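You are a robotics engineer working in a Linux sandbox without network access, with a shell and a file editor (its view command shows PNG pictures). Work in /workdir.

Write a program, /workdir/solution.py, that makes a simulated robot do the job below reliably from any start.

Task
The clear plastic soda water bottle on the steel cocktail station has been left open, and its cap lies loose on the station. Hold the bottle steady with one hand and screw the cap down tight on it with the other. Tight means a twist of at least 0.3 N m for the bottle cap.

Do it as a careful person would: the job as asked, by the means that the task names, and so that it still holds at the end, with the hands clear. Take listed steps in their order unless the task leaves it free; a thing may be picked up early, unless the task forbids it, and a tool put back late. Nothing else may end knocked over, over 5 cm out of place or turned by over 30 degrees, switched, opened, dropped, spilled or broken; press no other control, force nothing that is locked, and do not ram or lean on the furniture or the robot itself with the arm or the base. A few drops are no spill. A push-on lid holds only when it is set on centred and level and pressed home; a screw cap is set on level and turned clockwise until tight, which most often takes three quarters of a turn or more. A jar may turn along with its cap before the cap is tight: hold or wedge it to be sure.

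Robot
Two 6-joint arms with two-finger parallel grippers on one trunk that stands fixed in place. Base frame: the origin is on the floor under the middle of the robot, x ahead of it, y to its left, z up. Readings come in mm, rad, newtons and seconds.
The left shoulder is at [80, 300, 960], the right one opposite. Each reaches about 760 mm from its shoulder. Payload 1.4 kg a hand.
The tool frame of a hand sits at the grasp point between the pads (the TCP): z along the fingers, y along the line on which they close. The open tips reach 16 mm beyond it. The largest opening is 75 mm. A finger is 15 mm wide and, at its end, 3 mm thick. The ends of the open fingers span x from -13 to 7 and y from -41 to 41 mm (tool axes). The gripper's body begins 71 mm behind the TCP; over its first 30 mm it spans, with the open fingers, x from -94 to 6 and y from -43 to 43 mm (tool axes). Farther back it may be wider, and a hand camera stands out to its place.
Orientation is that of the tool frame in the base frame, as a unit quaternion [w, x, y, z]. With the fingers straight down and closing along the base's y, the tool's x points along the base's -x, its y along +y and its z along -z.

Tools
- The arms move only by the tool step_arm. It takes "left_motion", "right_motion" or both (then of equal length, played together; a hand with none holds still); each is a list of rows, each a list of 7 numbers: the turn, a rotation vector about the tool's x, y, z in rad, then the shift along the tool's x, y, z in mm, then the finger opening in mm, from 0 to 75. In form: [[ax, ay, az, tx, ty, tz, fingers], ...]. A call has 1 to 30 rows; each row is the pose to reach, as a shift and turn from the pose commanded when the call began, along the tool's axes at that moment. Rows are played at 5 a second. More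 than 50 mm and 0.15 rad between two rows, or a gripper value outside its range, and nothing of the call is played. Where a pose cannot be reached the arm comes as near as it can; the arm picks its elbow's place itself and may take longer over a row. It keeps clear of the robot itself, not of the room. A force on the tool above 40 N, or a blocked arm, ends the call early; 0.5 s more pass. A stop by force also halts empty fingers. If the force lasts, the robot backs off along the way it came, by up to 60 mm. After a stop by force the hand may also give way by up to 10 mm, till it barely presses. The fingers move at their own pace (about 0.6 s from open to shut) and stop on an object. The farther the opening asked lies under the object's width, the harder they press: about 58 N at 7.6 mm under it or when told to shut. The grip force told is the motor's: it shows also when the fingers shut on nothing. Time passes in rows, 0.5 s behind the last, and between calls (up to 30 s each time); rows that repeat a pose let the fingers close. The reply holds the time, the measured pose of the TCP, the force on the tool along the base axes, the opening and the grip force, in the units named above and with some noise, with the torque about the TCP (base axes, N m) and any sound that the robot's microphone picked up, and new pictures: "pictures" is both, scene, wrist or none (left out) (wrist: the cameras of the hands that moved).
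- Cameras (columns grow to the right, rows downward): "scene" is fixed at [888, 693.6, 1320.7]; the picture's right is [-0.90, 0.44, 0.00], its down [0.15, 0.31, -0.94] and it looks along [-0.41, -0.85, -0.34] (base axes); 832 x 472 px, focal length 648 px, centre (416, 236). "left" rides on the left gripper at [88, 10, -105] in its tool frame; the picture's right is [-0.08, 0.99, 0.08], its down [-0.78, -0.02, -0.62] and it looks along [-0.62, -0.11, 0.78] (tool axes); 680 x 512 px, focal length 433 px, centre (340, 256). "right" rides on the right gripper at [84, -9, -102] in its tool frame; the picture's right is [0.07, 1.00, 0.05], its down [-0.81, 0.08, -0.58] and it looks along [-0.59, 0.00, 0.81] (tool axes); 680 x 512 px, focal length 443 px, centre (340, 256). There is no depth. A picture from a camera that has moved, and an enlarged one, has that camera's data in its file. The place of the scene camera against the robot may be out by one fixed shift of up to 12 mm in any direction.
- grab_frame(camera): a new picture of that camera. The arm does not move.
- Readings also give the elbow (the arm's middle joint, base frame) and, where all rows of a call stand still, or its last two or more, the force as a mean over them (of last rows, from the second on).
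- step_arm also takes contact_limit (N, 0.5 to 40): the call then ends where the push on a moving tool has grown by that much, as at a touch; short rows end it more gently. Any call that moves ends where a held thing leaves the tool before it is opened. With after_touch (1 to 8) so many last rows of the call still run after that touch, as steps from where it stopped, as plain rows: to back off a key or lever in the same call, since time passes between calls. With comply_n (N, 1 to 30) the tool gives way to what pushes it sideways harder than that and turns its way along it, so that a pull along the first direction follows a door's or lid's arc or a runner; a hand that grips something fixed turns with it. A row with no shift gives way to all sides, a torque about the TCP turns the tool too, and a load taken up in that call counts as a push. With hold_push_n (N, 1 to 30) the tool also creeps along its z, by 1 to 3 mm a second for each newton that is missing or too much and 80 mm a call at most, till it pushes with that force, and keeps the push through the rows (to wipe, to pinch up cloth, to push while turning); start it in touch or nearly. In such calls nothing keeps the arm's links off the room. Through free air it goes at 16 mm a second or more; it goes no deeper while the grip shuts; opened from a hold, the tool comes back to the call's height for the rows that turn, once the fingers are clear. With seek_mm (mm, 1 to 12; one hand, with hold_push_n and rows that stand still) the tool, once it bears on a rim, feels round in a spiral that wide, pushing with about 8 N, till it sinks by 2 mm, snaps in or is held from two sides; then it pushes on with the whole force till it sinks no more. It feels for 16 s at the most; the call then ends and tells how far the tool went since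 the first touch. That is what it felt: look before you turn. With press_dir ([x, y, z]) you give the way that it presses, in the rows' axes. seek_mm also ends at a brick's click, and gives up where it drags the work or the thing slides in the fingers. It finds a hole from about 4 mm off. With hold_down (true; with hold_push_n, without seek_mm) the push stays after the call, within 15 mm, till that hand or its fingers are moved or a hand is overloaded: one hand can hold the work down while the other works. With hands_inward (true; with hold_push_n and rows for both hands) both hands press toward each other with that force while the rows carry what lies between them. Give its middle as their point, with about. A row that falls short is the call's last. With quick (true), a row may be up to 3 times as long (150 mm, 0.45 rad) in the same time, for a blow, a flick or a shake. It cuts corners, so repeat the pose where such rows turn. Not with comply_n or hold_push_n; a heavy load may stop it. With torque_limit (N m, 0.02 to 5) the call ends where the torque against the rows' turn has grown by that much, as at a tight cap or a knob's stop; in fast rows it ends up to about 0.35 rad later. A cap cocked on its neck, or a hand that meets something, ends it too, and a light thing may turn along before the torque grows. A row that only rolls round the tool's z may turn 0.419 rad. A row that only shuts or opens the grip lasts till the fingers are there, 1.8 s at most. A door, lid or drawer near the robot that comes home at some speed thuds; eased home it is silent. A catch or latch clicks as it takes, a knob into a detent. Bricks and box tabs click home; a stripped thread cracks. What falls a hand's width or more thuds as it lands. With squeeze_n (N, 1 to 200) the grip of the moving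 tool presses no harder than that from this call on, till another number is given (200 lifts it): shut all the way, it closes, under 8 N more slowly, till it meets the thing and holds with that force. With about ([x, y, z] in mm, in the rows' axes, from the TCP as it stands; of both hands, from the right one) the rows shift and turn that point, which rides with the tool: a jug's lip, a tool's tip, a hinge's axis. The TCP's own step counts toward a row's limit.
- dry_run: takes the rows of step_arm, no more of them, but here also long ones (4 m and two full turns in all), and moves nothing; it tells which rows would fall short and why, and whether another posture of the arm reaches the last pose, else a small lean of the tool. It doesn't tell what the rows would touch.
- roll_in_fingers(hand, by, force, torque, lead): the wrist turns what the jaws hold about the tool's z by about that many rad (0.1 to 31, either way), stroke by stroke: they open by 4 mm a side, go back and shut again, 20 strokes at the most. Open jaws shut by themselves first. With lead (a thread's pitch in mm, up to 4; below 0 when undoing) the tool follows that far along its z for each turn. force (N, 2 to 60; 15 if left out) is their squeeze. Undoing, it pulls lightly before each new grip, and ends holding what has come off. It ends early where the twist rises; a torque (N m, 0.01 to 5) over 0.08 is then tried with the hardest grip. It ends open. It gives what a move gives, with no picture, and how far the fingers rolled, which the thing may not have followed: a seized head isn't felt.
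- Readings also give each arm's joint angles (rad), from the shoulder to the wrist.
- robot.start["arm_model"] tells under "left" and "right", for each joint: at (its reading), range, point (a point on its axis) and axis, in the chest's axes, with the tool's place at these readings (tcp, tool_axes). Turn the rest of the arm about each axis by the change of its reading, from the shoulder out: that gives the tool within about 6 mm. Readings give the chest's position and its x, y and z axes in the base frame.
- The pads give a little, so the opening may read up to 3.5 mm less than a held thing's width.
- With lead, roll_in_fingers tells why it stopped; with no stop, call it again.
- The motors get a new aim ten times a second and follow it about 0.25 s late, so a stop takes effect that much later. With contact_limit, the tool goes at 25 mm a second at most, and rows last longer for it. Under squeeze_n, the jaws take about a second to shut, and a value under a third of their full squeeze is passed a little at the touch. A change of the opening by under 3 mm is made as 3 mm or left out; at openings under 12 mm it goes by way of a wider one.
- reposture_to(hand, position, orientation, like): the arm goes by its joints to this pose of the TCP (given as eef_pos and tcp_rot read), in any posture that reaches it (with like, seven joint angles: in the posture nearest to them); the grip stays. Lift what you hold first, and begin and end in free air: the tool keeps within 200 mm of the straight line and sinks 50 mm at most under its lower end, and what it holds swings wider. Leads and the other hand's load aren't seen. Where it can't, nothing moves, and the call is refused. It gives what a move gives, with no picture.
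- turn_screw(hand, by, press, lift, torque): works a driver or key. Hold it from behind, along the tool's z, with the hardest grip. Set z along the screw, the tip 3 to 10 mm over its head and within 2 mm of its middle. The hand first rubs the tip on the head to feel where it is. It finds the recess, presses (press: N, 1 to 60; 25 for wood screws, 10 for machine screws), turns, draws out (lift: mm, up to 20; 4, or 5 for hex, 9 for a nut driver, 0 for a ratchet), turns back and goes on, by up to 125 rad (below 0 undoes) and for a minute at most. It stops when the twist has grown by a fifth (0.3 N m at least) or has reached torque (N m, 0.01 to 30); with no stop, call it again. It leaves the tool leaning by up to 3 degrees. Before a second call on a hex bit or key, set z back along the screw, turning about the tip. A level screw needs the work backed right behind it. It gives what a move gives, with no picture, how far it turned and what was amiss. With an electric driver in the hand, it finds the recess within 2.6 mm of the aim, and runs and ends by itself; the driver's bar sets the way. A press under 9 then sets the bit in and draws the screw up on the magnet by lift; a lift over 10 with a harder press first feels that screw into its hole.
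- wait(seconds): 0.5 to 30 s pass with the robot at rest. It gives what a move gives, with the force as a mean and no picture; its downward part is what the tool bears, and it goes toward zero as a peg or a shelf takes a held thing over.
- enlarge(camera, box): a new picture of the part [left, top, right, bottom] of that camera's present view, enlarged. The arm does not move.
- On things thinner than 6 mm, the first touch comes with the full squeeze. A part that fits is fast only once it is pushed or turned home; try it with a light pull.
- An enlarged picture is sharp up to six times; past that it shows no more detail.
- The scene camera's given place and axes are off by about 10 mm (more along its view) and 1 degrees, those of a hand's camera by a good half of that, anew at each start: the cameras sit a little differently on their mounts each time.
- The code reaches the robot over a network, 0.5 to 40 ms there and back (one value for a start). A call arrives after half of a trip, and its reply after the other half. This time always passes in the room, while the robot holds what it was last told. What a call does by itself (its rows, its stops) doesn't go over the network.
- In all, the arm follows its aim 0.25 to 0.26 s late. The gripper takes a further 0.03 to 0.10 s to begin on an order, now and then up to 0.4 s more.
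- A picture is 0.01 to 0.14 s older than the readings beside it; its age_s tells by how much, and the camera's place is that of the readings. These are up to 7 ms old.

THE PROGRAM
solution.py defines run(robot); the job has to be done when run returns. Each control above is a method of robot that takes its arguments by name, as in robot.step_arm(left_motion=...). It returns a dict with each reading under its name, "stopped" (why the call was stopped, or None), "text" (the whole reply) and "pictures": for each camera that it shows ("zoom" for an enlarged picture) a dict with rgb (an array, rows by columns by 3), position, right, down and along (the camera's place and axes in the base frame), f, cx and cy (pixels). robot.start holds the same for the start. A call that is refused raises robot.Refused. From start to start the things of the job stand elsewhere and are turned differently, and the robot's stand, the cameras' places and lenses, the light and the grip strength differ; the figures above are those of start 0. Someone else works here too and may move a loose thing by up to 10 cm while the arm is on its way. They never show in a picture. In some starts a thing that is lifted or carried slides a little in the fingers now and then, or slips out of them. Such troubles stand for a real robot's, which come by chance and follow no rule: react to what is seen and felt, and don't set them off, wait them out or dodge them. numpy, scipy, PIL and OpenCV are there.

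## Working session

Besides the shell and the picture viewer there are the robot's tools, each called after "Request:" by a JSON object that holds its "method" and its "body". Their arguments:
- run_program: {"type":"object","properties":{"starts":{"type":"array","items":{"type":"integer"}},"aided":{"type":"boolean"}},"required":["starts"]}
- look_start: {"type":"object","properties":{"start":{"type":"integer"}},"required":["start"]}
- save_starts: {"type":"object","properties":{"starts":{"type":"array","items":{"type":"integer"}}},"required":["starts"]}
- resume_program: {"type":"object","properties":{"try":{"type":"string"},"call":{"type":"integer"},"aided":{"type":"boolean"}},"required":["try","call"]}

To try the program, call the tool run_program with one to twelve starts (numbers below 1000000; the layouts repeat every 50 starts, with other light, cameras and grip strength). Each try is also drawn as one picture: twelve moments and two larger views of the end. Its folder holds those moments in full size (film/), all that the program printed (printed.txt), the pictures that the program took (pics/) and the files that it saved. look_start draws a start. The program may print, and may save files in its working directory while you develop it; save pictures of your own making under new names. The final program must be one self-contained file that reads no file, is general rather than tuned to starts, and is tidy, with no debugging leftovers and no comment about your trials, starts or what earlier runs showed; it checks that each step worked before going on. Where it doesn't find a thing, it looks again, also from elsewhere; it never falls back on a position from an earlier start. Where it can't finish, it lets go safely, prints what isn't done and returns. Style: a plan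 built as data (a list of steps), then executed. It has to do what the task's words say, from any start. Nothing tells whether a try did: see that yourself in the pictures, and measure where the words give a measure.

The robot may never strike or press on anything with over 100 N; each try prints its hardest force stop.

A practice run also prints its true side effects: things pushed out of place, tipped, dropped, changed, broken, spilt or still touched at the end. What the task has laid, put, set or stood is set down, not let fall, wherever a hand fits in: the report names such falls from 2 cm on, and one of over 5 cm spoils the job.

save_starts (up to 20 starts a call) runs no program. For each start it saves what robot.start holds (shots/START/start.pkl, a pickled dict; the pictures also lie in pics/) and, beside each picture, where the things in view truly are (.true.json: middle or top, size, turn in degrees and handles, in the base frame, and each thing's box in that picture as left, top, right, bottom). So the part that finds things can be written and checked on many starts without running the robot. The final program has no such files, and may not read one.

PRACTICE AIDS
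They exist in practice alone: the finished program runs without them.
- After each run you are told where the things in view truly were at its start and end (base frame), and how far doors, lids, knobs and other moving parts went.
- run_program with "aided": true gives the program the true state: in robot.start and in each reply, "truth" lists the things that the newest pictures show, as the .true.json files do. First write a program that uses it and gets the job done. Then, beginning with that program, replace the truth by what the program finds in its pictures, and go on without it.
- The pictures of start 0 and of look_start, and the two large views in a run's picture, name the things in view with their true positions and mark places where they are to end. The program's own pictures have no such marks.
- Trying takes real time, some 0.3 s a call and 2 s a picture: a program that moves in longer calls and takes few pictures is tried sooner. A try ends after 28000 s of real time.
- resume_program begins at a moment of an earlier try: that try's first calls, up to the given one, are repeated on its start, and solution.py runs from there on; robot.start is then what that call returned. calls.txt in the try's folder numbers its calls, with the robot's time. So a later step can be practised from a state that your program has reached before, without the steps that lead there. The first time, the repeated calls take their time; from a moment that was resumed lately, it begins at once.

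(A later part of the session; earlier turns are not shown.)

```bash
cd /workdir && wc -l src/*.py && cat src/a_geometry.py src/b_camera.py
```

```text
  172 src/a_geometry.py
  142 src/b_camera.py
  130 src/c_shapes.py
  170 src/d_hand.py
  395 src/e_job.py
 1009 total
"""Screw the loose cap onto the open soda water bottle.

The right hand holds the bottle where it stands. The left hand takes the cap from the side, sets
it on the neck under its own camera, and turns it clockwise, stroke by stroke, until both wrists
feel that it is tight. Lengths are in mm; headings and tilts are in degrees.
"""
from dataclasses import dataclass

import cv2
import numpy as np
from scipy.ndimage import gaussian_filter1d, map_coordinates, maximum_filter
from scipy.optimize import least_squares, minimize
from scipy.spatial.distance import cdist
from scipy.spatial.transform import Rotation

UP = np.array([0.0, 0.0, 1.0])

# The things (mm). Widths are as the fingers read them.
BOTTLE_HEIGHT, BOTTLE_WIDTH = 235.0, 53.0
CAP_HEIGHT, CAP_WIDTH = 22.0, 35.0
SEAT_DEPTH = 15.0

# How they are handled (mm, degrees, N, N m).
HOLD_HEIGHT, HOLD_TILT, HOLD_SQUEEZE = 115.0, 85.0, 30.0
CAP_OPENING, CAP_TILT, CAP_SQUEEZE = 58.0, 80.0, 35.0
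STROKE, STROKE_STEP, HANDS_APART = 45.0, 7.5, 58.0
TIGHT = 0.55

# The hand (tool frame): the outline of an open finger as its camera sees it, and sections
# through a finger as (z, x of its back, thickness).
OPEN = 75.0
FINGER = np.array([[-39.7, 37.5, -32.0], [-7.1, 37.5, 15.0], [5.5, 37.5, 15.0],
                   [6.0, 40.2, 15.0], [6.2, 44.7, -11.7], [6.4, 59.6, -48.0]])
FINGER_SECTIONS = [(16, -8, 3), (0, -24, 5), (-16, -42, 9), (-32, -62, 16), (-48, -94, 25),
                   (-66, -94, 25)]

# The joints (rad): how far each trails its command, how much more the shoulder does on a
# stretched arm, and over what way that lag turns round.
FRICTION = np.array([0.004, 0.005, 0.005, 0.003, 0.003, 0.003])
SHOULDER_FRICTION = np.array([0, 0.009, 0, 0, 0, 0])
REVERSAL = 0.0015

# Seeing: the faintest edge that counts in full, the score at which a thing counts as seen, and
# two sets of places for the left hand to look from as (x, y, z, heading, tilt).
FAINT = 0.012
SEEN = 0.28
LOOKOUTS = [(310, 270, 1020, -14, 15), (325, 290, 1065, -39, 33), (365, 145, 1005, -13, 36),
            (370, 130, 1065, -32, 26)]
OTHER_LOOKOUTS = [(390, 330, 1040, 5, 33), (385, 220, 1050, -48, 38), (380, 70, 1050, -5, 36),
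                  (380, 200, 1000, -20, 40)]
REST = (330, 270, 1040, -10, 45)


# ---------------------------------------------------------------- geometry

def turn(vector):
    return Rotation.from_rotvec(np.asarray(vector, float)).as_matrix()


def turn_vector(matrix):
    return Rotation.from_matrix(matrix).as_rotvec()


def yaw(degrees):
    return turn(np.radians(degrees) * UP)


def attitude(heading, tilt):
    """Tool axes with the fingers closing level; tilt 0 points down, tilt 90 ahead."""
    return yaw(heading) @ turn([0, -np.radians(tilt), 0]) @ np.diag([-1.0, 1.0, -1.0])


def ahead(heading):
    return yaw(heading)[:, 0]


def bearing(vector):
    return np.degrees(np.arctan2(vector[1], vector[0]))


def unit(vectors):
    return vectors / (np.linalg.norm(vectors, axis=-1, keepdims=True) + 1e-9)


def flat_distance(a, b):
    return np.linalg.norm((np.asarray(a) - b)[..., :2], axis=-1)


def grid(*axes):
    return np.stack(np.meshgrid(*axes, indexing="ij"), -1).astype(float)


def span(half, step):
    return np.arange(-half, half + step / 2, step)


def climb(score, start, step):
    """The nearest maximum of score, and its value."""
    start = np.asarray(start, float)
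    simplex = np.vstack([start, start + step * np.eye(len(start))])
    best = minimize(lambda x: -score(x), start, method="Nelder-Mead",
                    options={"initial_simplex": simplex, "xatol": 0.03, "fatol": 1e-4})
    return best.x, -best.fun


@dataclass
class Pose:
    place: np.ndarray
    axes: np.ndarray

    def __matmul__(self, other):
        return Pose(self.place + self.axes @ other.place, self.axes @ other.axes)

    def __add__(self, shift):
        return Pose(self.place + shift, self.axes)

    def inverse(self):
        return Pose(-self.place @ self.axes, self.axes.T)

    def way_to(self, other, mm, rad):
        """Poses on the straight way to another one, at most mm and rad apart."""
        shift, twist = other.place - self.place, turn_vector(other.axes @ self.axes.T)
        count = int(max(np.linalg.norm(shift) / mm, np.linalg.norm(twist) / rad)) + 1
        return [Pose(self.place + t * shift, turn(t * twist) @ self.axes)
                for t in np.arange(1, count + 1) / count]


class Chain:
    """The kinematics of one arm, from the robot's own description of it."""

    def __init__(self, start, side):
        model, chest = start["arm_model"][side], np.array(start["chest position"])
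        self.joints = [i for i, axis in enumerate(model["axis"]) if any(axis)]
        self.rest, self.limits, points, axes = (
            np.array(model[key], float)[self.joints] for key in ("at", "range", "point", "axis"))
        self.points, self.axes = points + chest, unit(axes)
        self.tcp = np.array(model["tcp"]) + chest
        self.tool = Rotation.from_matrix(np.array(model["tool_axes"]).T).as_matrix()
        upper, lower = unit(np.diff(self.points[1:4], axis=0))
        self.limits[2, 0] = self.rest[2] - np.arccos(upper @ lower)
        self.limits += [0.08, -0.08]

    def frames(self, angles):
        """TCP, tool axes, and every joint's point and axis."""
        rotation, shift, points, axes = np.eye(3), np.zeros(3), [], []
        steps = turn(self.axes * (angles - self.rest)[:, None])
        for point, axis, step in zip(self.points, self.axes, steps):
            points.append(rotation @ point + shift)
            axes.append(rotation @ axis)
            shift = shift + rotation @ (point - step @ point)
            rotation = rotation @ step
        return rotation @ self.tcp + shift, rotation @ self.tool, np.array(points), np.array(axes)

    def pose(self, angles):
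        return Pose(*self.frames(angles)[:2])

    def toward(self, pose, angles, damping):
        """A step of the joints toward a pose, and how far (mm) the tool is from it."""
        tcp, tool, points, axes = self.frames(angles)
        error = np.r_[pose.place - tcp, 300 * turn_vector(pose.axes @ tool.T)]
        jacobian = np.vstack([np.cross(axes, tcp - points).T, 300 * axes.T])
        step = np.linalg.solve(jacobian.T @ jacobian + damping ** 2 * np.eye(6), jacobian.T @ error)
        return step, np.linalg.norm(error)

    def solve(self, pose, angles):
        """The joint angles nearest to a pose, and how far (mm) they miss it."""
        for _ in range(40):
            step, miss = self.toward(pose, angles, 7)
            if miss < 0.05:
                break
            angles = np.clip(angles + step * min(1, 0.3 / np.abs(step).max()), *self.limits.T)
        return angles, miss


# ---------------------------------------------------------------- cameras

class View:
    """A picture with the place of its camera and the pixels that the own hand hides."""

    def __init__(self, picture, position, axes):
        self.rgb = picture["rgb"]
        self.focal = picture["f"]
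        self.centre = np.array([picture["cx"], picture["cy"]]) - 0.5
        self.position, self.axes = position, axes
        self.free = np.ones(self.rgb.shape[:2], np.float32)
        self.tone = np.log(self.rgb.astype(np.float32) + 25)
        self.cache = {}

    def carried(self, tool):
        """This view, taken from the tool frame into the base frame."""
        self.position, self.axes = tool.place + tool.axes @ self.position, tool.axes @ self.axes
        return self

    def project(self, points):
        local = (points - self.position) @ self.axes
        return self.centre + self.focal * local[..., :2] / np.maximum(local[..., 2:], 1.0)

    def rays(self, pixels):
        xy = (pixels - self.centre) / self.focal
        return unit(np.concatenate([xy, np.ones_like(xy[..., :1])], -1) @ self.axes.T)

    def slopes(self):
        smooth = cv2.GaussianBlur(self.tone, (0, 0), 1.0)
        return cv2.Sobel(smooth, -1, 1, 0) / 8, cv2.Sobel(smooth, -1, 0, 1) / 8

    def edges(self, spread):
        """Crisp edges as cosine and sine of twice their angle, evened out in contrast."""
        if spread not in self.cache:
            du, dv = self.slopes()
            uu, vv, uv = (du * du).mean(2), (dv * dv).mean(2), (du * dv).mean(2)
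            disc = cv2.getStructuringElement(cv2.MORPH_ELLIPSE, (7, 7))
            crest = cv2.morphologyEx(np.sqrt(uu + vv), cv2.MORPH_TOPHAT, disc) ** 2
            weight = self.free * crest / (cv2.dilate(crest, disc) + FAINT ** 2) / (uu + vv + 1e-9)
            weight *= np.hypot(1, 1.3 * spread)
            self.cache[spread] = [cv2.GaussianBlur(field * weight, (0, 0), spread)
                                  for field in (uu - vv, 2 * uv)]
        return self.cache[spread]

    def edge_along(self, pixels, way, spread):
        """Near 1 where an edge runs this way through the pixels, near -1 where one runs across."""
        cosine, sine = (sample(field, pixels) for field in self.edges(spread))
        u, v = way[..., 0], way[..., 1]
        return cosine * (v * v - u * u) - 2 * sine * u * v

    def lines(self):
        """Rays to both ends of the straight edges in the picture."""
        grey = cv2.normalize(self.tone.mean(2), None, 0, 255, cv2.NORM_MINMAX).astype(np.uint8)
        found = cv2.createLineSegmentDetector(scale=0.6, quant=1.2).detect(grey)[0]
        ends = np.zeros((0, 2, 2)) if found is None else found.reshape(-1, 2, 2).astype(float)
        ends = ends[np.linalg.norm(ends[:, 0] - ends[:, 1], axis=1) > 25]
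        return self.rays(ends[sample(self.free, ends.mean(1)) > 0.5])


def sample(image, pixels):
    return map_coordinates(image, [pixels[..., 1], pixels[..., 0]], order=1)


def picture_axes(picture):
    return Rotation.from_matrix(np.column_stack(
        [picture["right"], picture["down"], picture["along"]])).as_matrix()


def finger_outline():
    """Points along the edges of both open fingers (tool frame)."""
    parts = zip(FINGER[:-1], FINGER[1:], (30, 8, 4, 16, 24))
    side = np.vstack([a + (b - a) * (np.arange(n)[:, None] + 0.5) / n for a, b, n in parts])
    return np.vstack([side, side * [1, -1, 1]])


def hand_mask(view, opening):
    """1 where a view in the tool frame looks past the fingers and the gripper's body."""
    mask = np.ones(view.rgb.shape[:2], np.uint8)
    finger = np.vstack([[-66, 37.5, -70], FINGER, [6, 61, -62], [-60, 61, -70]])
    finger = finger + [0, (opening - OPEN) / 2, 0]
    body = np.array([[-8, -60, -69], [-8, 60, -69], [20, 60, -100], [20, -60, -100]])
    for corners in (finger, finger * [1, -1, 1], body):
        polygon = [np.round(view.project(corners)).astype(np.int32)]
        cv2.fillPoly(mask, polygon, 0)
        cv2.polylines(mask, polygon, True, 0, int(view.focal / 65))
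    return mask.astype(np.float32)


def camera_shift(views):
    """How far a hand camera sits from its stated place, told by its open fingers."""
    strength = np.sqrt(np.median([np.hypot(*v.slopes()).mean(2) for v in views], 0))
    outline = finger_outline()

    def fit(shift, image):
        return sample(image, views[0].project(outline - shift[..., None, :])).mean(-1)

    strength -= strength.mean()
    shifts = grid(span(16, 1), span(16, 1), span(28, 2)).reshape(-1, 3) @ views[0].axes.T
    coarse = shifts[fit(shifts, cv2.GaussianBlur(strength, (0, 0), 2)).argmax()]
    return climb(lambda shift: fit(shift, strength), coarse, 1.0)[0]


def wrist_offsets(chain, views, readings):
    """The errors of the wrist's joint readings, of the camera's axes, and the room's heading.

    They are chosen so that the straight edges seen run upright, along or across the room.
    """
    lines = [view.lines() for view in views]
    counts = [len(found) for found in lines]
    lines = np.concatenate(lines)
    planes = np.cross(lines[:, 0], lines[:, 1])
    lengths = np.minimum(np.linalg.norm(planes, axis=1), 0.4)
    planes, middles = unit(planes), unit(lines.sum(1))

    def offsets(x):
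        return np.radians(np.r_[0, 0, 0, x[:3]])

    def misfits(x):
        tools = np.array([chain.pose(angles + offsets(x)).axes for angles in readings])
        to_room = np.repeat(yaw(x[6]).T @ tools @ turn(np.radians(x[3:6])), counts, axis=0)
        across = np.einsum("nij,nj->ni", to_room, planes)
        along = np.einsum("nij,nj->ni", to_room, middles)
        return np.degrees(across / np.sqrt(1.001 - along ** 2))

    doubt = np.array([6, 6, 6, 0.4, 0.4, 0.4, 1e3])
    rows, tries = np.arange(len(lines)), []
    for heading in (-30, 0, 30):
        x = np.r_[np.zeros(6), heading]
        for slack in np.geomspace(8, 0.5, 24):
            misfit = misfits(x)
            way = np.abs(misfit).argmin(1)
            error = misfit[rows, way]
            trust = lengths / (1 + (error / slack) ** 2) ** 2
            jacobian = np.array([misfits(x + 0.01 * e)[rows, way] - error for e in np.eye(7)]) * 100
            weighted = jacobian * trust / 0.4 ** 2
            x -= np.linalg.solve(weighted @ jacobian.T + np.diag(doubt ** -2),
                                 weighted @ error + x / doubt ** 2)
        tries.append((trust.sum(), x))
    x = max(tries, key=lambda t: t[0])[1]
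    return offsets(x), turn(np.radians(x[3:6])), x[6]
```

```bash
cd /workdir && cat src/c_shapes.py src/d_hand.py
```

```text
# ---------------------------------------------------------------- finding things

class Outline:
    """The edges by which a round, standing thing shows in a picture.

    Walls are (radius, height, radius, height, points); rims are (radius, height, side, points)
    with side 1 for the half that faces the camera and -1 for the far half.
    """

    def __init__(self, walls, rims):
        rows = []
        for r0, h0, r1, h1, count in walls:
            for t in (np.arange(count) + 0.5) / count:
                rows += [(r0 + t * (r1 - r0), h0 + t * (h1 - h0), (r1 - r0) / (h1 - h0), side, 0)
                         for side in (1, -1)]
        for radius, height, side, count in rims:
            rows += [(radius, height, 0, 0, angle + (side > 0) * np.pi)
                     for angle in np.linspace(-1.5, 1.5, count + 2)[1:-1]]
        self.radius, self.height, self.slope, self.side, self.angle = np.array(rows).T

    def pixels(self, view, feet, axes=np.eye(3)):
        """Where the edges of things standing at feet fall in a view, and which way they run."""
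        offset = ((feet - view.position) @ axes)[..., None, :]
        touch = (self.slope * (offset[..., 2] + self.height) - self.radius) / np.maximum(
            np.hypot(offset[..., 0], offset[..., 1]), 1.0)
        angle = (np.arctan2(offset[..., 1], offset[..., 0]) + self.angle
                 + self.side * np.arccos(np.clip(touch, -1, 1)))
        out = np.stack([np.cos(angle), np.sin(angle), 0 * angle], -1)
        points = out * self.radius[:, None] + UP * self.height[:, None]
        along = np.where(self.side[:, None] != 0, out * self.slope[:, None] + UP,
                         out[..., [1, 0, 2]] * [-1, 1, 0])
        pixels, further = (view.project(feet[..., None, :] + (points + step * along) @ axes.T)
                           for step in (0, 0.1))
        return pixels, unit(further - pixels)

    def score(self, views, feet, spread, axes=np.eye(3)):
        """How well things standing at feet agree with the views: 1 at best, 0 by chance."""
        match = seen = 0
        for view in views:
            pixels, way = self.pixels(view, feet, axes)
            match += view.edge_along(pixels, way, spread).mean(-1)
            seen += sample(view.free, pixels).mean(-1)
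        return match / np.maximum(seen, 0.6 * len(views))

    def fine_score(self, view, feet, axes):
        return self.score([view], feet, 1.5, axes)

    def search(self, views, middle, reach, step=5.0):
        """The best place for the foot within reach (x, y, z) of middle, and its score."""
        def refine(foot):
            for spread in (3.0, 1.5):
                foot, score = climb(lambda x: self.score(views, x, spread), foot, spread)
            return foot, score - max(abs(foot[2] - middle[2]) - reach[2], 0) / 100

        feet = middle + grid(*(span(half, step) for half in reach))
        scores = np.array([self.score(views, layer, 3.0) for layer in feet])
        peaks = scores == maximum_filter(scores, 5)
        likeliest = feet[peaks][np.argsort(-scores[peaks])[:6]]
        return max(map(refine, likeliest), key=lambda found: found[1])

    def measure(self, view, guess, aside, deep):
        """The pose of a thing in an enlarged view, and its score. It may lean a little."""
        def scan(score, middle, *spans):
            feet = middle + grid(*spans) @ sight
            return feet.reshape(-1, 3)[np.argmax([score(layer) for layer in feet])]

        def leaning(lean):
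            return turn(np.radians([*lean, 0])) @ guess.axes

        def polish(lean):
            foot = scan(lambda feet: self.fine_score(view, feet, leaning(lean)), rough,
                        span(2.4, 0.2), span(1.4, 0.2), span(deep, 1))
            x, score = climb(lambda x: self.fine_score(view, foot + x[:3] * stretch @ sight,
                                                       leaning(3 * x[3:])), np.r_[0, 0, 0, lean / 3], 0.2)
            return Pose(foot + x[:3] * stretch @ sight, leaning(3 * x[3:])), score

        stretch = np.array([1, 1, 5 if deep else 0])
        sight = np.vstack([view.axes.T[:2], unit(guess.place - view.position)])
        rough = scan(lambda feet: self.score([view], feet, 6.0, guess.axes), guess.place,
                     span(aside, 0.7), span(aside, 0.7), span(deep, 4))
        sight[2] = unit(rough - view.position)
        rough -= ((rough - guess.place) @ sight[2]) * sight[2]
        return max((polish(roll * unit(sight[2, :2])) for roll in (0, -1.5, 1.5)),
                   key=lambda found: found[1])


class ClearOutline(Outline):
    """Clear plastic is full of bright streaks, so of its upright edges only the outermost count."""

    def fine_score(self, view, feet, axes):
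        pixels, way = self.pixels(view, feet, axes)
        score = view.edge_along(pixels, way, 1.5).mean(-1)
        for side in (1, -1):
            wall, along = (array[..., self.side == side, :][..., ::2, :] for array in (pixels, way))
            outward = side * along[..., ::-1] * [1, -1]
            beyond = [view.edge_along(wall + away * outward, along, 1.5).mean(-1)
                      for away in range(5, 24, 3)]
            score -= np.mean(self.side == side) * np.maximum(np.max(beyond, 0) - 0.15, 0)
        return score


CAP = Outline([(16.3, 2, 16.3, 20, 6)], [(16, 0, 1, 7), (15.8, 21.8, 1, 7), (15.8, 21.8, -1, 7)])
CAP_FROM_BELOW = Outline([(16.3, 2, 16.3, 18, 6)],
                         [(16.2, 0, -1, 22), (13.6, 0, 1, 18), (16, 21.6, 1, 14)])
NECK = ClearOutline([(13.6, -28, 13.2, -2, 16)], [(13.1, 0, 1, 20), (12.6, 0, -1, 14)])
BOTTLE = Outline([(27.7, 5, 27.7, 155, 10), (26.5, 160, 17, 175, 4), (14.3, 186, 13.2, 232, 6)],
                 [(27, 1, 1, 6), (27, 99, 1, 3), (27, 99, -1, 3), (13, 235, 1, 3)])
STILL_WATER = Outline([(30, 5, 30, 120, 10), (28, 128, 18, 137, 3), (13.5, 148, 13.5, 162, 2),
                       (16.4, 164, 16.4, 183, 4)],
                      [(29, 1, 1, 5), (29.5, 106, 1, 3), (16, 163, 1, 3), (16, 184, -1, 3)])


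def front_edge(views, bottle, room_heading):
    """The heading that points into the station, and a point where its bright top ends."""
    depths, found = np.arange(15.0, 240.0), []
    for heading in room_heading + np.array([-90, 0, 90]):
        if abs(heading) < 80:
            strips = bottle + grid(-depths, span(240, 10), [0])[:, :, 0] @ yaw(heading).T
            rise = seen = 0
            for view in views:
                inner, outer = (view.project(strips + side * ahead(heading)) for side in (5, -5))
                tone = view.tone.mean(2)
                free = sample(view.free, inner) * sample(view.free, outer)
                rise += (free * np.clip(sample(tone, inner) - sample(tone, outer), -1, 1)).sum(1)
                seen += free.sum(1)
            rise = gaussian_filter1d(rise / np.maximum(seen, 40), 2)
            found.append((rise.max(), heading, bottle - depths[rise.argmax()] * ahead(heading)))
    return max(found)[1:]


# ---------------------------------------------------------------- hands

class Setback(Exception):
    """A step did not have the result that it should have."""


class Hand:
    """An arm with its gripper and camera. Its poses are corrected for the joints' errors."""

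    def __init__(self, robot, side, readings):
        self.robot, self.side, self.readings = robot, side, readings
        self.chain = Chain(robot.start, side)
        self.offsets, self.shift = np.zeros(6), np.zeros(3)
        self.lens_shift, self.lens_turn = np.zeros(3), np.eye(3)
        self.lens = self.tool_view(robot.start["pictures"][side]).position
        self.command = self.goal = self.read_pose()
        self.opening = OPEN
        self.ways, self.sag = np.zeros(6), np.zeros(6)

    def read(self, name):
        return np.array(self.readings[f"{self.side}_{name}"], float)

    def read_angles(self):
        return self.read("joint angles")[self.chain.joints]

    def read_pose(self):
        return Pose(self.read("eef_pos"),
                    Rotation.from_quat(np.roll(self.read("tcp_rot"), -1)).as_matrix())

    def pose(self):
        """Where the tool is."""
        angles = self.read_angles()
        pose = self.chain.pose(angles + self.offsets)
        return pose + (self.read("eef_pos") - self.chain.pose(angles).place + self.shift)

    def angles_for(self, pose):
        """The joint readings at which the tool has a pose, and how far they miss it."""
        angles, miss = self.chain.solve(pose + -self.shift, self.read_angles() + self.offsets)
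        return angles - self.offsets, miss

    def reaches(self, pose, spare=6.0):
        outward = unit(pose.place - self.chain.points[1])
        return self.angles_for(pose + spare * outward)[1] < 1.0

    def heading_to(self, place):
        return bearing(place - self.chain.points[0])

    def hull(self, pose, opening):
        """Points on the fingers, and points on the gripper's body and the camera."""
        fingers = [(x, side * (opening / 2 + y), z) for z, back, thick in FINGER_SECTIONS
                   for x in np.linspace(back, 6, 5) for y in (0, thick) for side in (1, -1)]
        body = grid(span(50, 25) - 44, span(45, 30), [-71, -88, -106]).reshape(-1, 3)
        ball = unit(grid(*[span(1, 1)] * 3).reshape(-1, 3))
        rest = np.vstack([body, [-44, 0, -135] + 32 * ball, [-44, 0, -180] + 40 * ball,
                          self.lens + 22 * ball, self.lens + [5, 0, -20] + 22 * ball])
        return [pose.place + np.array(points) @ pose.axes.T for points in (fingers, rest)]

    # Seeing

    def picture(self):
        return self.robot.grab_frame(camera=self.side)["pictures"][self.side]

    def tool_view(self, picture):
        camera = self.read_pose().inverse() @ Pose(picture["position"], picture_axes(picture))
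        return View(picture, camera.place + self.lens_shift, self.lens_turn @ camera.axes)

    def look(self):
        view = self.tool_view(self.picture())
        view.free = hand_mask(view, self.read("opening"))
        return view.carried(self.pose())

    def look_closely(self, point):
        """An enlarged view around a point near the fingertips."""
        middle = self.blank.project((self.pose().inverse() @ Pose(point, np.eye(3))).place)
        half = np.array(self.blank.free.shape[::-1]) // 4
        middle = np.clip(middle, half, 3 * half).astype(int)
        reply = self.robot.enlarge(camera=self.side, box=np.r_[middle - half, middle + half].tolist())
        return self.tool_view(reply["pictures"]["zoom"]).carried(self.pose())

    def calibrate(self, lookouts):
        """Learn the errors of camera and wrist; gives the views taken and the room's heading."""
        views = [self.tool_view(self.robot.start["pictures"][self.side])]
        angles = [self.read_angles()]
        for pose in lookouts:
            self.move(pose)
            views.append(self.tool_view(self.picture()))
            angles.append(self.read_angles())
        self.lens_shift = camera_shift(views)
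        for view in views:
            view.position = view.position + self.lens_shift
            view.free = hand_mask(view, OPEN)
        self.blank, self.lens = views[0], views[0].position
        self.offsets, self.lens_turn, room_heading = wrist_offsets(self.chain, views, angles)
        poses = [self.chain.pose(q + self.offsets) for q in angles]
        self.shift = self.chain.pose(angles[0]).place - poses[0].place
        self.goal = self.pose()
        for view in views:
            view.axes = self.lens_turn @ view.axes
        return [v.carried(pose + self.shift) for v, pose in zip(views[1:], poses[1:])], room_heading

    # Moving

    def play(self, commands, **options):
        """Send poses as rows, and come to rest on the last."""
        commands = [between for a, b in zip([self.command] + commands, commands)
                    for between in a.way_to(b, 48, 0.14)]
        for first in range(0, len(commands), 29):
            batch, origin = commands[first:first + 29], self.command.inverse()
            rows = [np.r_[turn_vector(row.axes), row.place, self.opening].tolist()
                    for row in (origin @ command for command in batch + batch[-1:])]
            reply = self.robot.step_arm(**{f"{self.side}_motion": rows}, **options)
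            self.readings.update(reply)
            self.command = batch[-1]
            if reply["stopped"] or any("out of reach" in key for key in reply):
                self.command, self.goal, self.sag = self.read_pose(), self.pose(), np.zeros(6)
                raise Setback(f"the {self.side} arm stopped: {reply['stopped'] or 'out of reach'}")

    def lead(self, angles):
        """The command that brings the soft, sticking joints to these angles."""
        stretch = flat_distance(self.chain.pose(angles).place, self.chain.points[0])
        friction = FRICTION + SHOULDER_FRICTION * max(stretch - 350, 0) / 300
        return self.chain.pose(angles + self.sag + friction * self.ways)

    def move(self, *poses, speed=150.0):
        """Go through poses on straight lines."""
        if max(self.angles_for(pose)[1] for pose in poses) > 10:
            raise Setback(f"the {self.side} hand does not reach there")
        commands, before = [], self.angles_for(self.goal)[0]
        for pose in poses:
            for between in self.goal.way_to(pose, speed / 5, 0.09):
                angles = self.angles_for(between)[0]
                self.ways = np.clip(self.ways + (angles - before) / REVERSAL, -1, 1)
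                self.sag *= np.exp(-np.abs(angles - before).max() / 0.3)
                commands.append(self.lead(angles))
                before = angles
            self.goal = pose
        self.play(commands)

    def correct(self, wanted):
        """Work off the joints' distance from a pose in the moves that follow."""
        angles = self.read_angles() + self.offsets
        wanted = wanted + (self.chain.pose(angles).place - self.pose().place)
        error = self.chain.toward(wanted, angles, 50)[0]
        ways = np.clip(self.ways + error / REVERSAL, -1, 1)
        self.sag = np.clip(self.sag + 0.6 * (error - (ways - self.ways) * REVERSAL), -0.015, 0.015)
        self.ways = ways

    def settle(self, pose, speed=60.0, within=1.5):
        """Go to a pose and correct until the tool is really there."""
        self.move(pose, speed=speed)
        for _ in range(7):
            if np.linalg.norm(self.pose().place - pose.place) < within:
                return
            self.correct(pose)
            self.move(pose)
        if np.linalg.norm(self.pose().place - pose.place) > within + 6:
            raise Setback(f"the {self.side} hand does not get to its place")

    def open(self, opening):
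        self.opening = opening
        self.play([self.command] * 2)

    def shut(self, squeeze):
        self.opening = 0.0
        self.play([self.command] * 3, squeeze_n=squeeze)

    def holds(self, width):
        return self.opening == 0 and abs(self.read("opening") - width) < 7
```

```bash
cd /workdir && cat src/e_job.py
```

```text
# ---------------------------------------------------------------- the job

def lookout(hand, x, y, z, heading, tilt):
    mirror = 1 if hand.side == "left" else -1
    return Pose(np.array([x, mirror * y, z], float), attitude(mirror * heading, tilt))


def bottle_grip(foot, heading, back=0.0):
    return Pose(foot + HOLD_HEIGHT * UP - (back - 3) * ahead(heading), attitude(heading, HOLD_TILT))


def cap_grip(foot, heading, tilt):
    """The tool around a standing cap, with the fingertips just clear of the top."""
    lowest = 16 * np.cos(np.radians(tilt)) + 6.4 * np.sin(np.radians(tilt))
    back = 6 * np.cos(np.radians(tilt)) ** 2
    return Pose(foot + (lowest + 3) * UP - back * ahead(heading), attitude(heading, tilt))


def stroke(headings, hold_heading):
    """Those of the turning headings that make one stroke clear of the holding hand."""
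    clear = [heading for heading in headings if heading < hold_heading - HANDS_APART]
    return clear[:int(STROKE / STROKE_STEP) + 1]


def best(options, lack):
    """The choice with the highest merit among (merit, choice) pairs."""
    options = list(options)
    if not options:
        raise Setback(lack)
    return max(options, key=lambda option: option[0])[1]


class Job:
    """What is known of the station, and the steps that are done on it."""

    def __init__(self, robot):
        readings = dict(robot.start)
        self.capper, self.holder = Hand(robot, "left", readings), Hand(robot, "right", readings)
        self.views = {}
        self.room_heading = self.inward = self.edge = None
        self.bottle = self.home = self.neighbour = self.cap = None
        self.hold_heading = self.home_heading = self.sweep = None
        self.held = self.neck = self.seat = None

    # Room to move

    def room(self, hand, pose, opening, bottle=None, other=None):
        """The least distance of a hand from the station, the bottles and the other hand."""
        fingers, rest = hand.hull(pose, opening)
        points = np.vstack([fingers, rest])
        rest = rest - self.edge
        gaps = [np.maximum(rest[:, 2] + 5, -rest @ ahead(self.inward)).min()]
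        for foot, height in ((self.neighbour, 186), (bottle, BOTTLE_HEIGHT)):
            if foot is not None:
                above, off = points[:, 2] - foot[2] - height, flat_distance(points, foot)
                gaps += [np.maximum(above + 50, off - 30).min(), np.maximum(above, off - 19).min()]
        if other is not None:
            gaps.append(cdist(points, other).min() - 6)
        return min(gaps)

    def holder_hull(self, foot, heading):
        return np.vstack(self.holder.hull(bottle_grip(foot, heading), BOTTLE_WIDTH + 3))

    def cap_room(self, pose):
        return self.room(self.capper, pose, CAP_OPENING, self.bottle,
                         self.holder_hull(self.bottle, self.hold_heading))

    def turning_headings(self, foot):
        """The headings, in clockwise order, from which the neck of a bottle can be reached."""
        top, headings = foot + (BOTTLE_HEIGHT - SEAT_DEPTH) * UP, []
        for heading in self.capper.heading_to(foot) + np.arange(STROKE / 2, -70, -STROKE_STEP):
            pose = cap_grip(top, heading, CAP_TILT)
            if (self.room(self.capper, pose, CAP_OPENING) > 12
                    and self.capper.reaches(pose + 45 * UP, 12)):
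                headings.append(heading)
        return headings

    def bottle_headings(self):
        """Headings from which the bottle can be taken, with their merits."""
        natural, turning = self.holder.heading_to(self.bottle), self.turning_headings(self.bottle)
        for heading in natural + span(50, 5):
            way = [bottle_grip(self.bottle, heading, back) for back in (0, 35, 70)]
            room = min(self.room(self.holder, pose, OPEN) for pose in way)
            if room > 3 and all(map(self.holder.reaches, way)):
                strokes = 40 / max(len(stroke(turning, heading)), 2)
                yield min(room, 18) - 0.1 * abs(heading - natural) - 0.6 * strokes, heading

    def cap_grips(self, foot, tilts, least):
        """Headings and tilts at which a cap can be taken with so much room, with their merits."""
        natural = self.capper.heading_to(foot)
        for tilt in tilts:
            for heading in natural + span(60, 6):
                pose = cap_grip(foot, heading, tilt)
                room = min(self.cap_room(pose + rise * UP) for rise in (0, 30))
                if room > least and self.capper.reaches(pose):
                    yield min(room, 20) - 0.1 * abs(heading - natural), (heading, tilt)

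    def cap_spots(self, heading, tilt):
        """Places near the edge to which the cap can be drawn, with their merits."""
        start = cap_grip(self.cap, heading, tilt)
        level = self.cap - ((self.cap - self.edge) @ ahead(self.inward) - 58) * ahead(self.inward)
        for aside in span(120, 20):
            spot = level + aside * ahead(self.inward + 90)
            end = cap_grip(spot, heading, tilt)
            room = min(self.cap_room(pose + 4 * UP) for pose in start.way_to(end, 15, 1))
            if room > 0 and self.capper.reaches(end) and any(self.cap_grips(spot, [CAP_TILT], 18)):
                yield min(room, 12) - 0.03 * abs(aside), spot

    def work_places(self):
        """Places and headings for the held bottle that let the cap be turned, with their merits."""
        for aside in (0, 20, 40, 60, 80, 110):
            foot = self.home + aside * ahead(self.inward + 90)
            turning = self.turning_headings(foot)
            for swing in span(24, 12):
                heading = self.home_heading + swing
                pose, sweep = bottle_grip(foot, heading), stroke(turning, heading)
                if (len(sweep) > 2 and self.room(self.holder, pose, BOTTLE_WIDTH) > 10
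                        and self.holder.reaches(pose)):
                    upset = 6 * bool(aside or swing) + 0.4 * aside + 0.3 * abs(swing)
                    yield -800 / np.ptp(sweep) - upset, (foot, heading, sweep)

    # Looking

    def rest(self, hand):
        hand.move(lookout(hand, *REST))

    def look_around(self, hand, lookouts):
        self.views[hand] = []
        for place in lookouts:
            hand.move(lookout(hand, *place))
            self.views[hand].append(hand.look())
        self.rest(hand)

    def find(self, hand, outline, name):
        """Search the station for a thing: in the views at hand, else in new ones."""
        level, doubt = (790, 50) if self.edge is None else (self.edge[2], 5)
        for lookouts in (LOOKOUTS, OTHER_LOOKOUTS):
            if hand not in self.views:
                self.rest(hand)
                self.look_around(hand, lookouts)
            foot, score = outline.search(self.views[hand], np.array([590, 0, level]),
                                         (220, 400, doubt))
            if score > SEEN:
                return foot
            del self.views[hand]
        raise Setback(f"the {name} is not to be seen")

    def sight(self, hand, outline, foot, name, reach=25):
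        """Check from close by that a thing still stands there, and place it more exactly."""
        found, score = outline.search([hand.look()], foot, (reach, reach, 6), 2.0)
        if score < SEEN or flat_distance(found, foot) > reach:
            raise Setback(f"the {name} is no longer where it was")
        return found

    # Steps

    def calibrate(self):
        headings = []
        for hand in (self.holder, self.capper):
            self.views[hand], heading = hand.calibrate([lookout(hand, *at) for at in LOOKOUTS])
            headings.append(heading)
            self.rest(hand)
        self.room_heading = np.degrees(np.angle(np.exp(4j * np.radians(headings)).sum())) / 4

    def find_bottle(self):
        self.bottle = self.find(self.holder, BOTTLE, "open bottle")
        views = self.views.pop(self.holder)
        if self.edge is None:
            twin, score = BOTTLE.search(self.views[self.capper], self.bottle, (25, 25, 15))
            if score > SEEN:
                self.capper.shift += self.bottle - twin
                for view in self.views[self.capper]:
                    view.position += self.bottle - twin
            self.inward, self.edge = front_edge(views + self.views[self.capper], self.bottle,
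                                                self.room_heading)
        beside = self.bottle + 220 * ahead(self.inward - 90)
        foot, score = STILL_WATER.search(views, beside, (170, 170, 5))
        self.neighbour = foot if score > 0.7 * SEEN and flat_distance(foot, self.bottle) > 50 else None

    def hold_bottle(self):
        hand = self.holder
        heading = best(self.bottle_headings(), "there is no room to take the bottle")
        overview = Pose(self.bottle + 150 * UP - 160 * ahead(heading), attitude(heading, 48))
        hand.move(overview)
        way_back = [overview]
        try:
            self.bottle = self.sight(hand, BOTTLE, self.bottle, "bottle")
            way_back.insert(0, bottle_grip(self.bottle, heading, 90))
            hand.move(way_back[0])
            hand.settle(bottle_grip(self.bottle, heading, 65), within=3)
            self.bottle[:2] = self.sight(hand, BOTTLE, self.bottle, "bottle", 15)[:2]
            hand.settle(bottle_grip(self.bottle, heading, 42), within=2)
            hand.settle(bottle_grip(self.bottle, heading))
            hand.shut(HOLD_SQUEEZE)
            if not hand.holds(BOTTLE_WIDTH):
                raise Setback("the fingers missed the bottle")
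        except Setback:
            hand.open(OPEN)
            hand.move(*way_back, speed=80)
            raise
        self.home = self.bottle
        self.hold_heading = self.home_heading = heading

    def slide_bottle(self, foot, heading):
        if flat_distance(foot, self.bottle) > 1 or heading != self.hold_heading:
            self.holder.settle(bottle_grip(foot, heading), speed=25, within=2.5)
            self.bottle, self.hold_heading = foot, heading
        if not self.holder.holds(BOTTLE_WIDTH):
            raise Setback("the bottle is no longer held")

    def find_cap(self):
        self.cap = self.find(self.capper, CAP, "cap")
        del self.views[self.capper]

    def sight_cap(self, heading, *distances):
        for distance in distances:
            pose = cap_grip(self.cap, heading, 45)
            self.capper.move(pose + -distance * pose.axes[:, 2])
            self.cap = self.sight(self.capper, CAP, self.cap, "cap")

    def grip_cap(self, heading, tilt):
        hand, pose = self.capper, cap_grip(self.cap, heading, tilt)
        hand.move(pose + (30 * UP - 35 * ahead(heading)))
        hand.settle(pose + 12 * UP, within=2.5)
        hand.settle(pose, speed=25)
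        self.held = hand.pose().inverse() @ Pose(self.cap, yaw(heading))
        self.held.place[1] = 0
        hand.shut(CAP_SQUEEZE)
        if not hand.holds(CAP_WIDTH):
            raise Setback("the fingers missed the cap")

    def leave_cap(self):
        """Open the cap's hand and draw it back the way it points."""
        hand = self.capper
        hand.open(CAP_OPENING)
        back = ahead(bearing(hand.goal.axes[:, 1]) + 90)
        hand.move(hand.goal + (12 * UP + 25 * back), hand.goal + (40 * UP + 60 * back), speed=60)

    def take_cap(self):
        """Take the cap with a level hand; for that the camera has to hang beyond the edge."""
        hand = self.capper
        hand.open(CAP_OPENING)
        try:
            if not any(self.cap_grips(self.cap, [CAP_TILT], 12)):
                heading, tilt = best(self.cap_grips(self.cap, [36, 42, 46, 50, 56, 65], 0),
                                     "there is no room to take the cap")
                self.sight_cap(heading, 120, 50)
                spot = best(self.cap_spots(heading, tilt), "there is no free place for the cap")
                self.grip_cap(heading, tilt)
                end = cap_grip(spot, heading, tilt)
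                hand.move(hand.goal + 6 * UP, end + 6 * UP, end + -2 * UP, speed=50)
                self.cap = (hand.pose() @ self.held).place
                self.leave_cap()
            heading, tilt = best(self.cap_grips(self.cap, [CAP_TILT], 6),
                                 "there is no room to take the cap")
            self.sight_cap(heading, 120, 50)
            self.grip_cap(heading, tilt)
        except Setback:
            self.leave_cap()
            raise

    def over(self, place, heading):
        """The tool's pose, from a heading, that has the held cap upright at a place."""
        swing = heading + 90 - bearing(self.held.axes[1])
        return Pose(place, yaw(swing)) @ self.held.inverse()

    def held_cap(self):
        return self.capper.pose() @ self.held

    def check_cap_held(self):
        if not self.capper.holds(CAP_WIDTH):
            raise Setback("the cap has left the fingers")

    def carry_cap(self):
        hand = self.capper
        foot, heading, self.sweep = best(self.work_places(), "the neck is out of reach")
        start = hand.goal + 25 * UP
        aside = best(((min(12, *(self.cap_room(start + (shift * ahead(self.inward + 90) + rise * UP))
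                                 for rise in range(0, 260, 25))) - 0.01 * shift, shift)
                      for shift in (0, 20, 40, 60)), "")
        clear = start + aside * ahead(self.inward + 90)
        hand.move(start, clear, clear + (BOTTLE_HEIGHT + 5) * UP, speed=80)
        self.check_cap_held()
        self.slide_bottle(foot, heading)
        self.neck = self.bottle + BOTTLE_HEIGHT * UP
        hand.move(self.over(self.neck + 30 * UP, self.sweep[0]), speed=80)
        self.check_cap_held()

    def measure(self, outline, view, guess, aside, deep):
        found, score = outline.measure(view, guess, aside, deep)
        if score < SEEN:
            raise Setback("cap and neck are not to be seen together")
        return found

    def cap_offset(self, resting=False):
        """Look how far the neck is from under the held cap.

        A cap that rests on the rim tells the neck's height, and with it its distance.
        """
        view, cap = self.capper.look_closely(self.neck), self.held_cap().place
        self.neck = self.measure(NECK, view, Pose(self.neck, np.eye(3)), 5, 0).place
        ray = self.neck - view.position
        neck = self.neck + resting * ray * np.clip(cap[2] - self.neck[2], -3, 3) / ray[2]
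        return (neck - cap) * [1, 1, 0]

    def seat_cap(self):
        hand, heading = self.capper, self.sweep[0]
        for height, aside, deep in ((20, 14, 14), (12, 6, 6)):
            hand.settle(self.over(self.neck + height * UP, heading), speed=30, within=2)
            view = hand.look_closely(self.neck + 0.4 * height * UP)
            cap = self.measure(CAP_FROM_BELOW, view, self.held_cap(), aside, deep)
            self.held = hand.pose().inverse() @ cap
            self.neck = self.measure(NECK, view, Pose(self.neck, np.eye(3)), aside, deep).place
        hand.settle(self.over(self.neck + 6 * UP, heading), speed=15, within=2)
        for _ in range(5):
            offset = self.cap_offset()
            if np.linalg.norm(offset) < 1.2:
                break
            hand.move(hand.goal + 0.7 * offset)
        hand.move(hand.goal + -17 * UP, speed=8)
        for _ in range(20):
            if self.held_cap().place[2] < self.neck[2] - 5:
                break
            hand.move(hand.goal + 0.7 * self.cap_offset(resting=True))
        else:
            raise Setback("the cap stays on the rim of the neck")
        hand.move(hand.goal + -SEAT_DEPTH * UP, speed=12)
        self.check_cap_held()
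        self.seat = self.held_cap().place
        if self.seat[2] > self.neck[2] - SEAT_DEPTH + 5:
            raise Setback("the cap does not go down on the neck")

    def twist(self):
        """The twist between cap and bottle, as both wrists feel it."""
        return (self.capper.read("ft_torque")[2] - self.holder.read("ft_torque")[2]) / 2

    def tighten(self):
        hand, turned = self.capper, 0.0
        while turned < 900:
            for heading in self.sweep[1:]:
                turned += STROKE_STEP
                hand.move(self.over(self.seat - 4 * UP, heading))
                if self.twist() > TIGHT:
                    return
            hand.open(CAP_OPENING)
            hand.settle(self.over(self.seat, self.sweep[0]), within=2)
            hand.shut(CAP_SQUEEZE)
            self.check_cap_held()
        raise Setback("the cap turns without getting tight")

    def let_go(self):
        self.leave_cap()
        self.rest(self.capper)
        if self.holder.opening == 0:
            self.slide_bottle(self.home, self.home_heading)
            self.holder.open(OPEN)
            self.holder.move(bottle_grip(self.bottle, self.hold_heading, 120), speed=60)
        self.rest(self.holder)


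@dataclass
class Step:
    aim: str
    action: object
    retry_from: object


PLAN = [
    Step("calibrate the hands", Job.calibrate, None),
    Step("find the open bottle", Job.find_bottle, Job.find_bottle),
    Step("hold the bottle", Job.hold_bottle, Job.find_bottle),
    Step("find the cap", Job.find_cap, Job.find_cap),
    Step("take the cap", Job.take_cap, Job.find_cap),
    Step("carry the cap to the neck", Job.carry_cap, Job.find_cap),
    Step("set the cap on the neck", Job.seat_cap, Job.seat_cap),
    Step("screw the cap tight", Job.tighten, None),
]


def run(robot):
    job, index, retries = Job(robot), 0, 5
    while index < len(PLAN):
        step = PLAN[index]
        try:
            step.action(job)
            index += 1
        except (Setback, robot.Refused) as setback:
            print(f"Could not {step.aim}: {setback}.")
            if step.retry_from is None or retries == 0:
                print("Not done: " + ", ".join(left.aim for left in PLAN[index:]) + ".")
                break
            index, retries = [s.action for s in PLAN].index(step.retry_from), retries - 1
    job.let_go()
```

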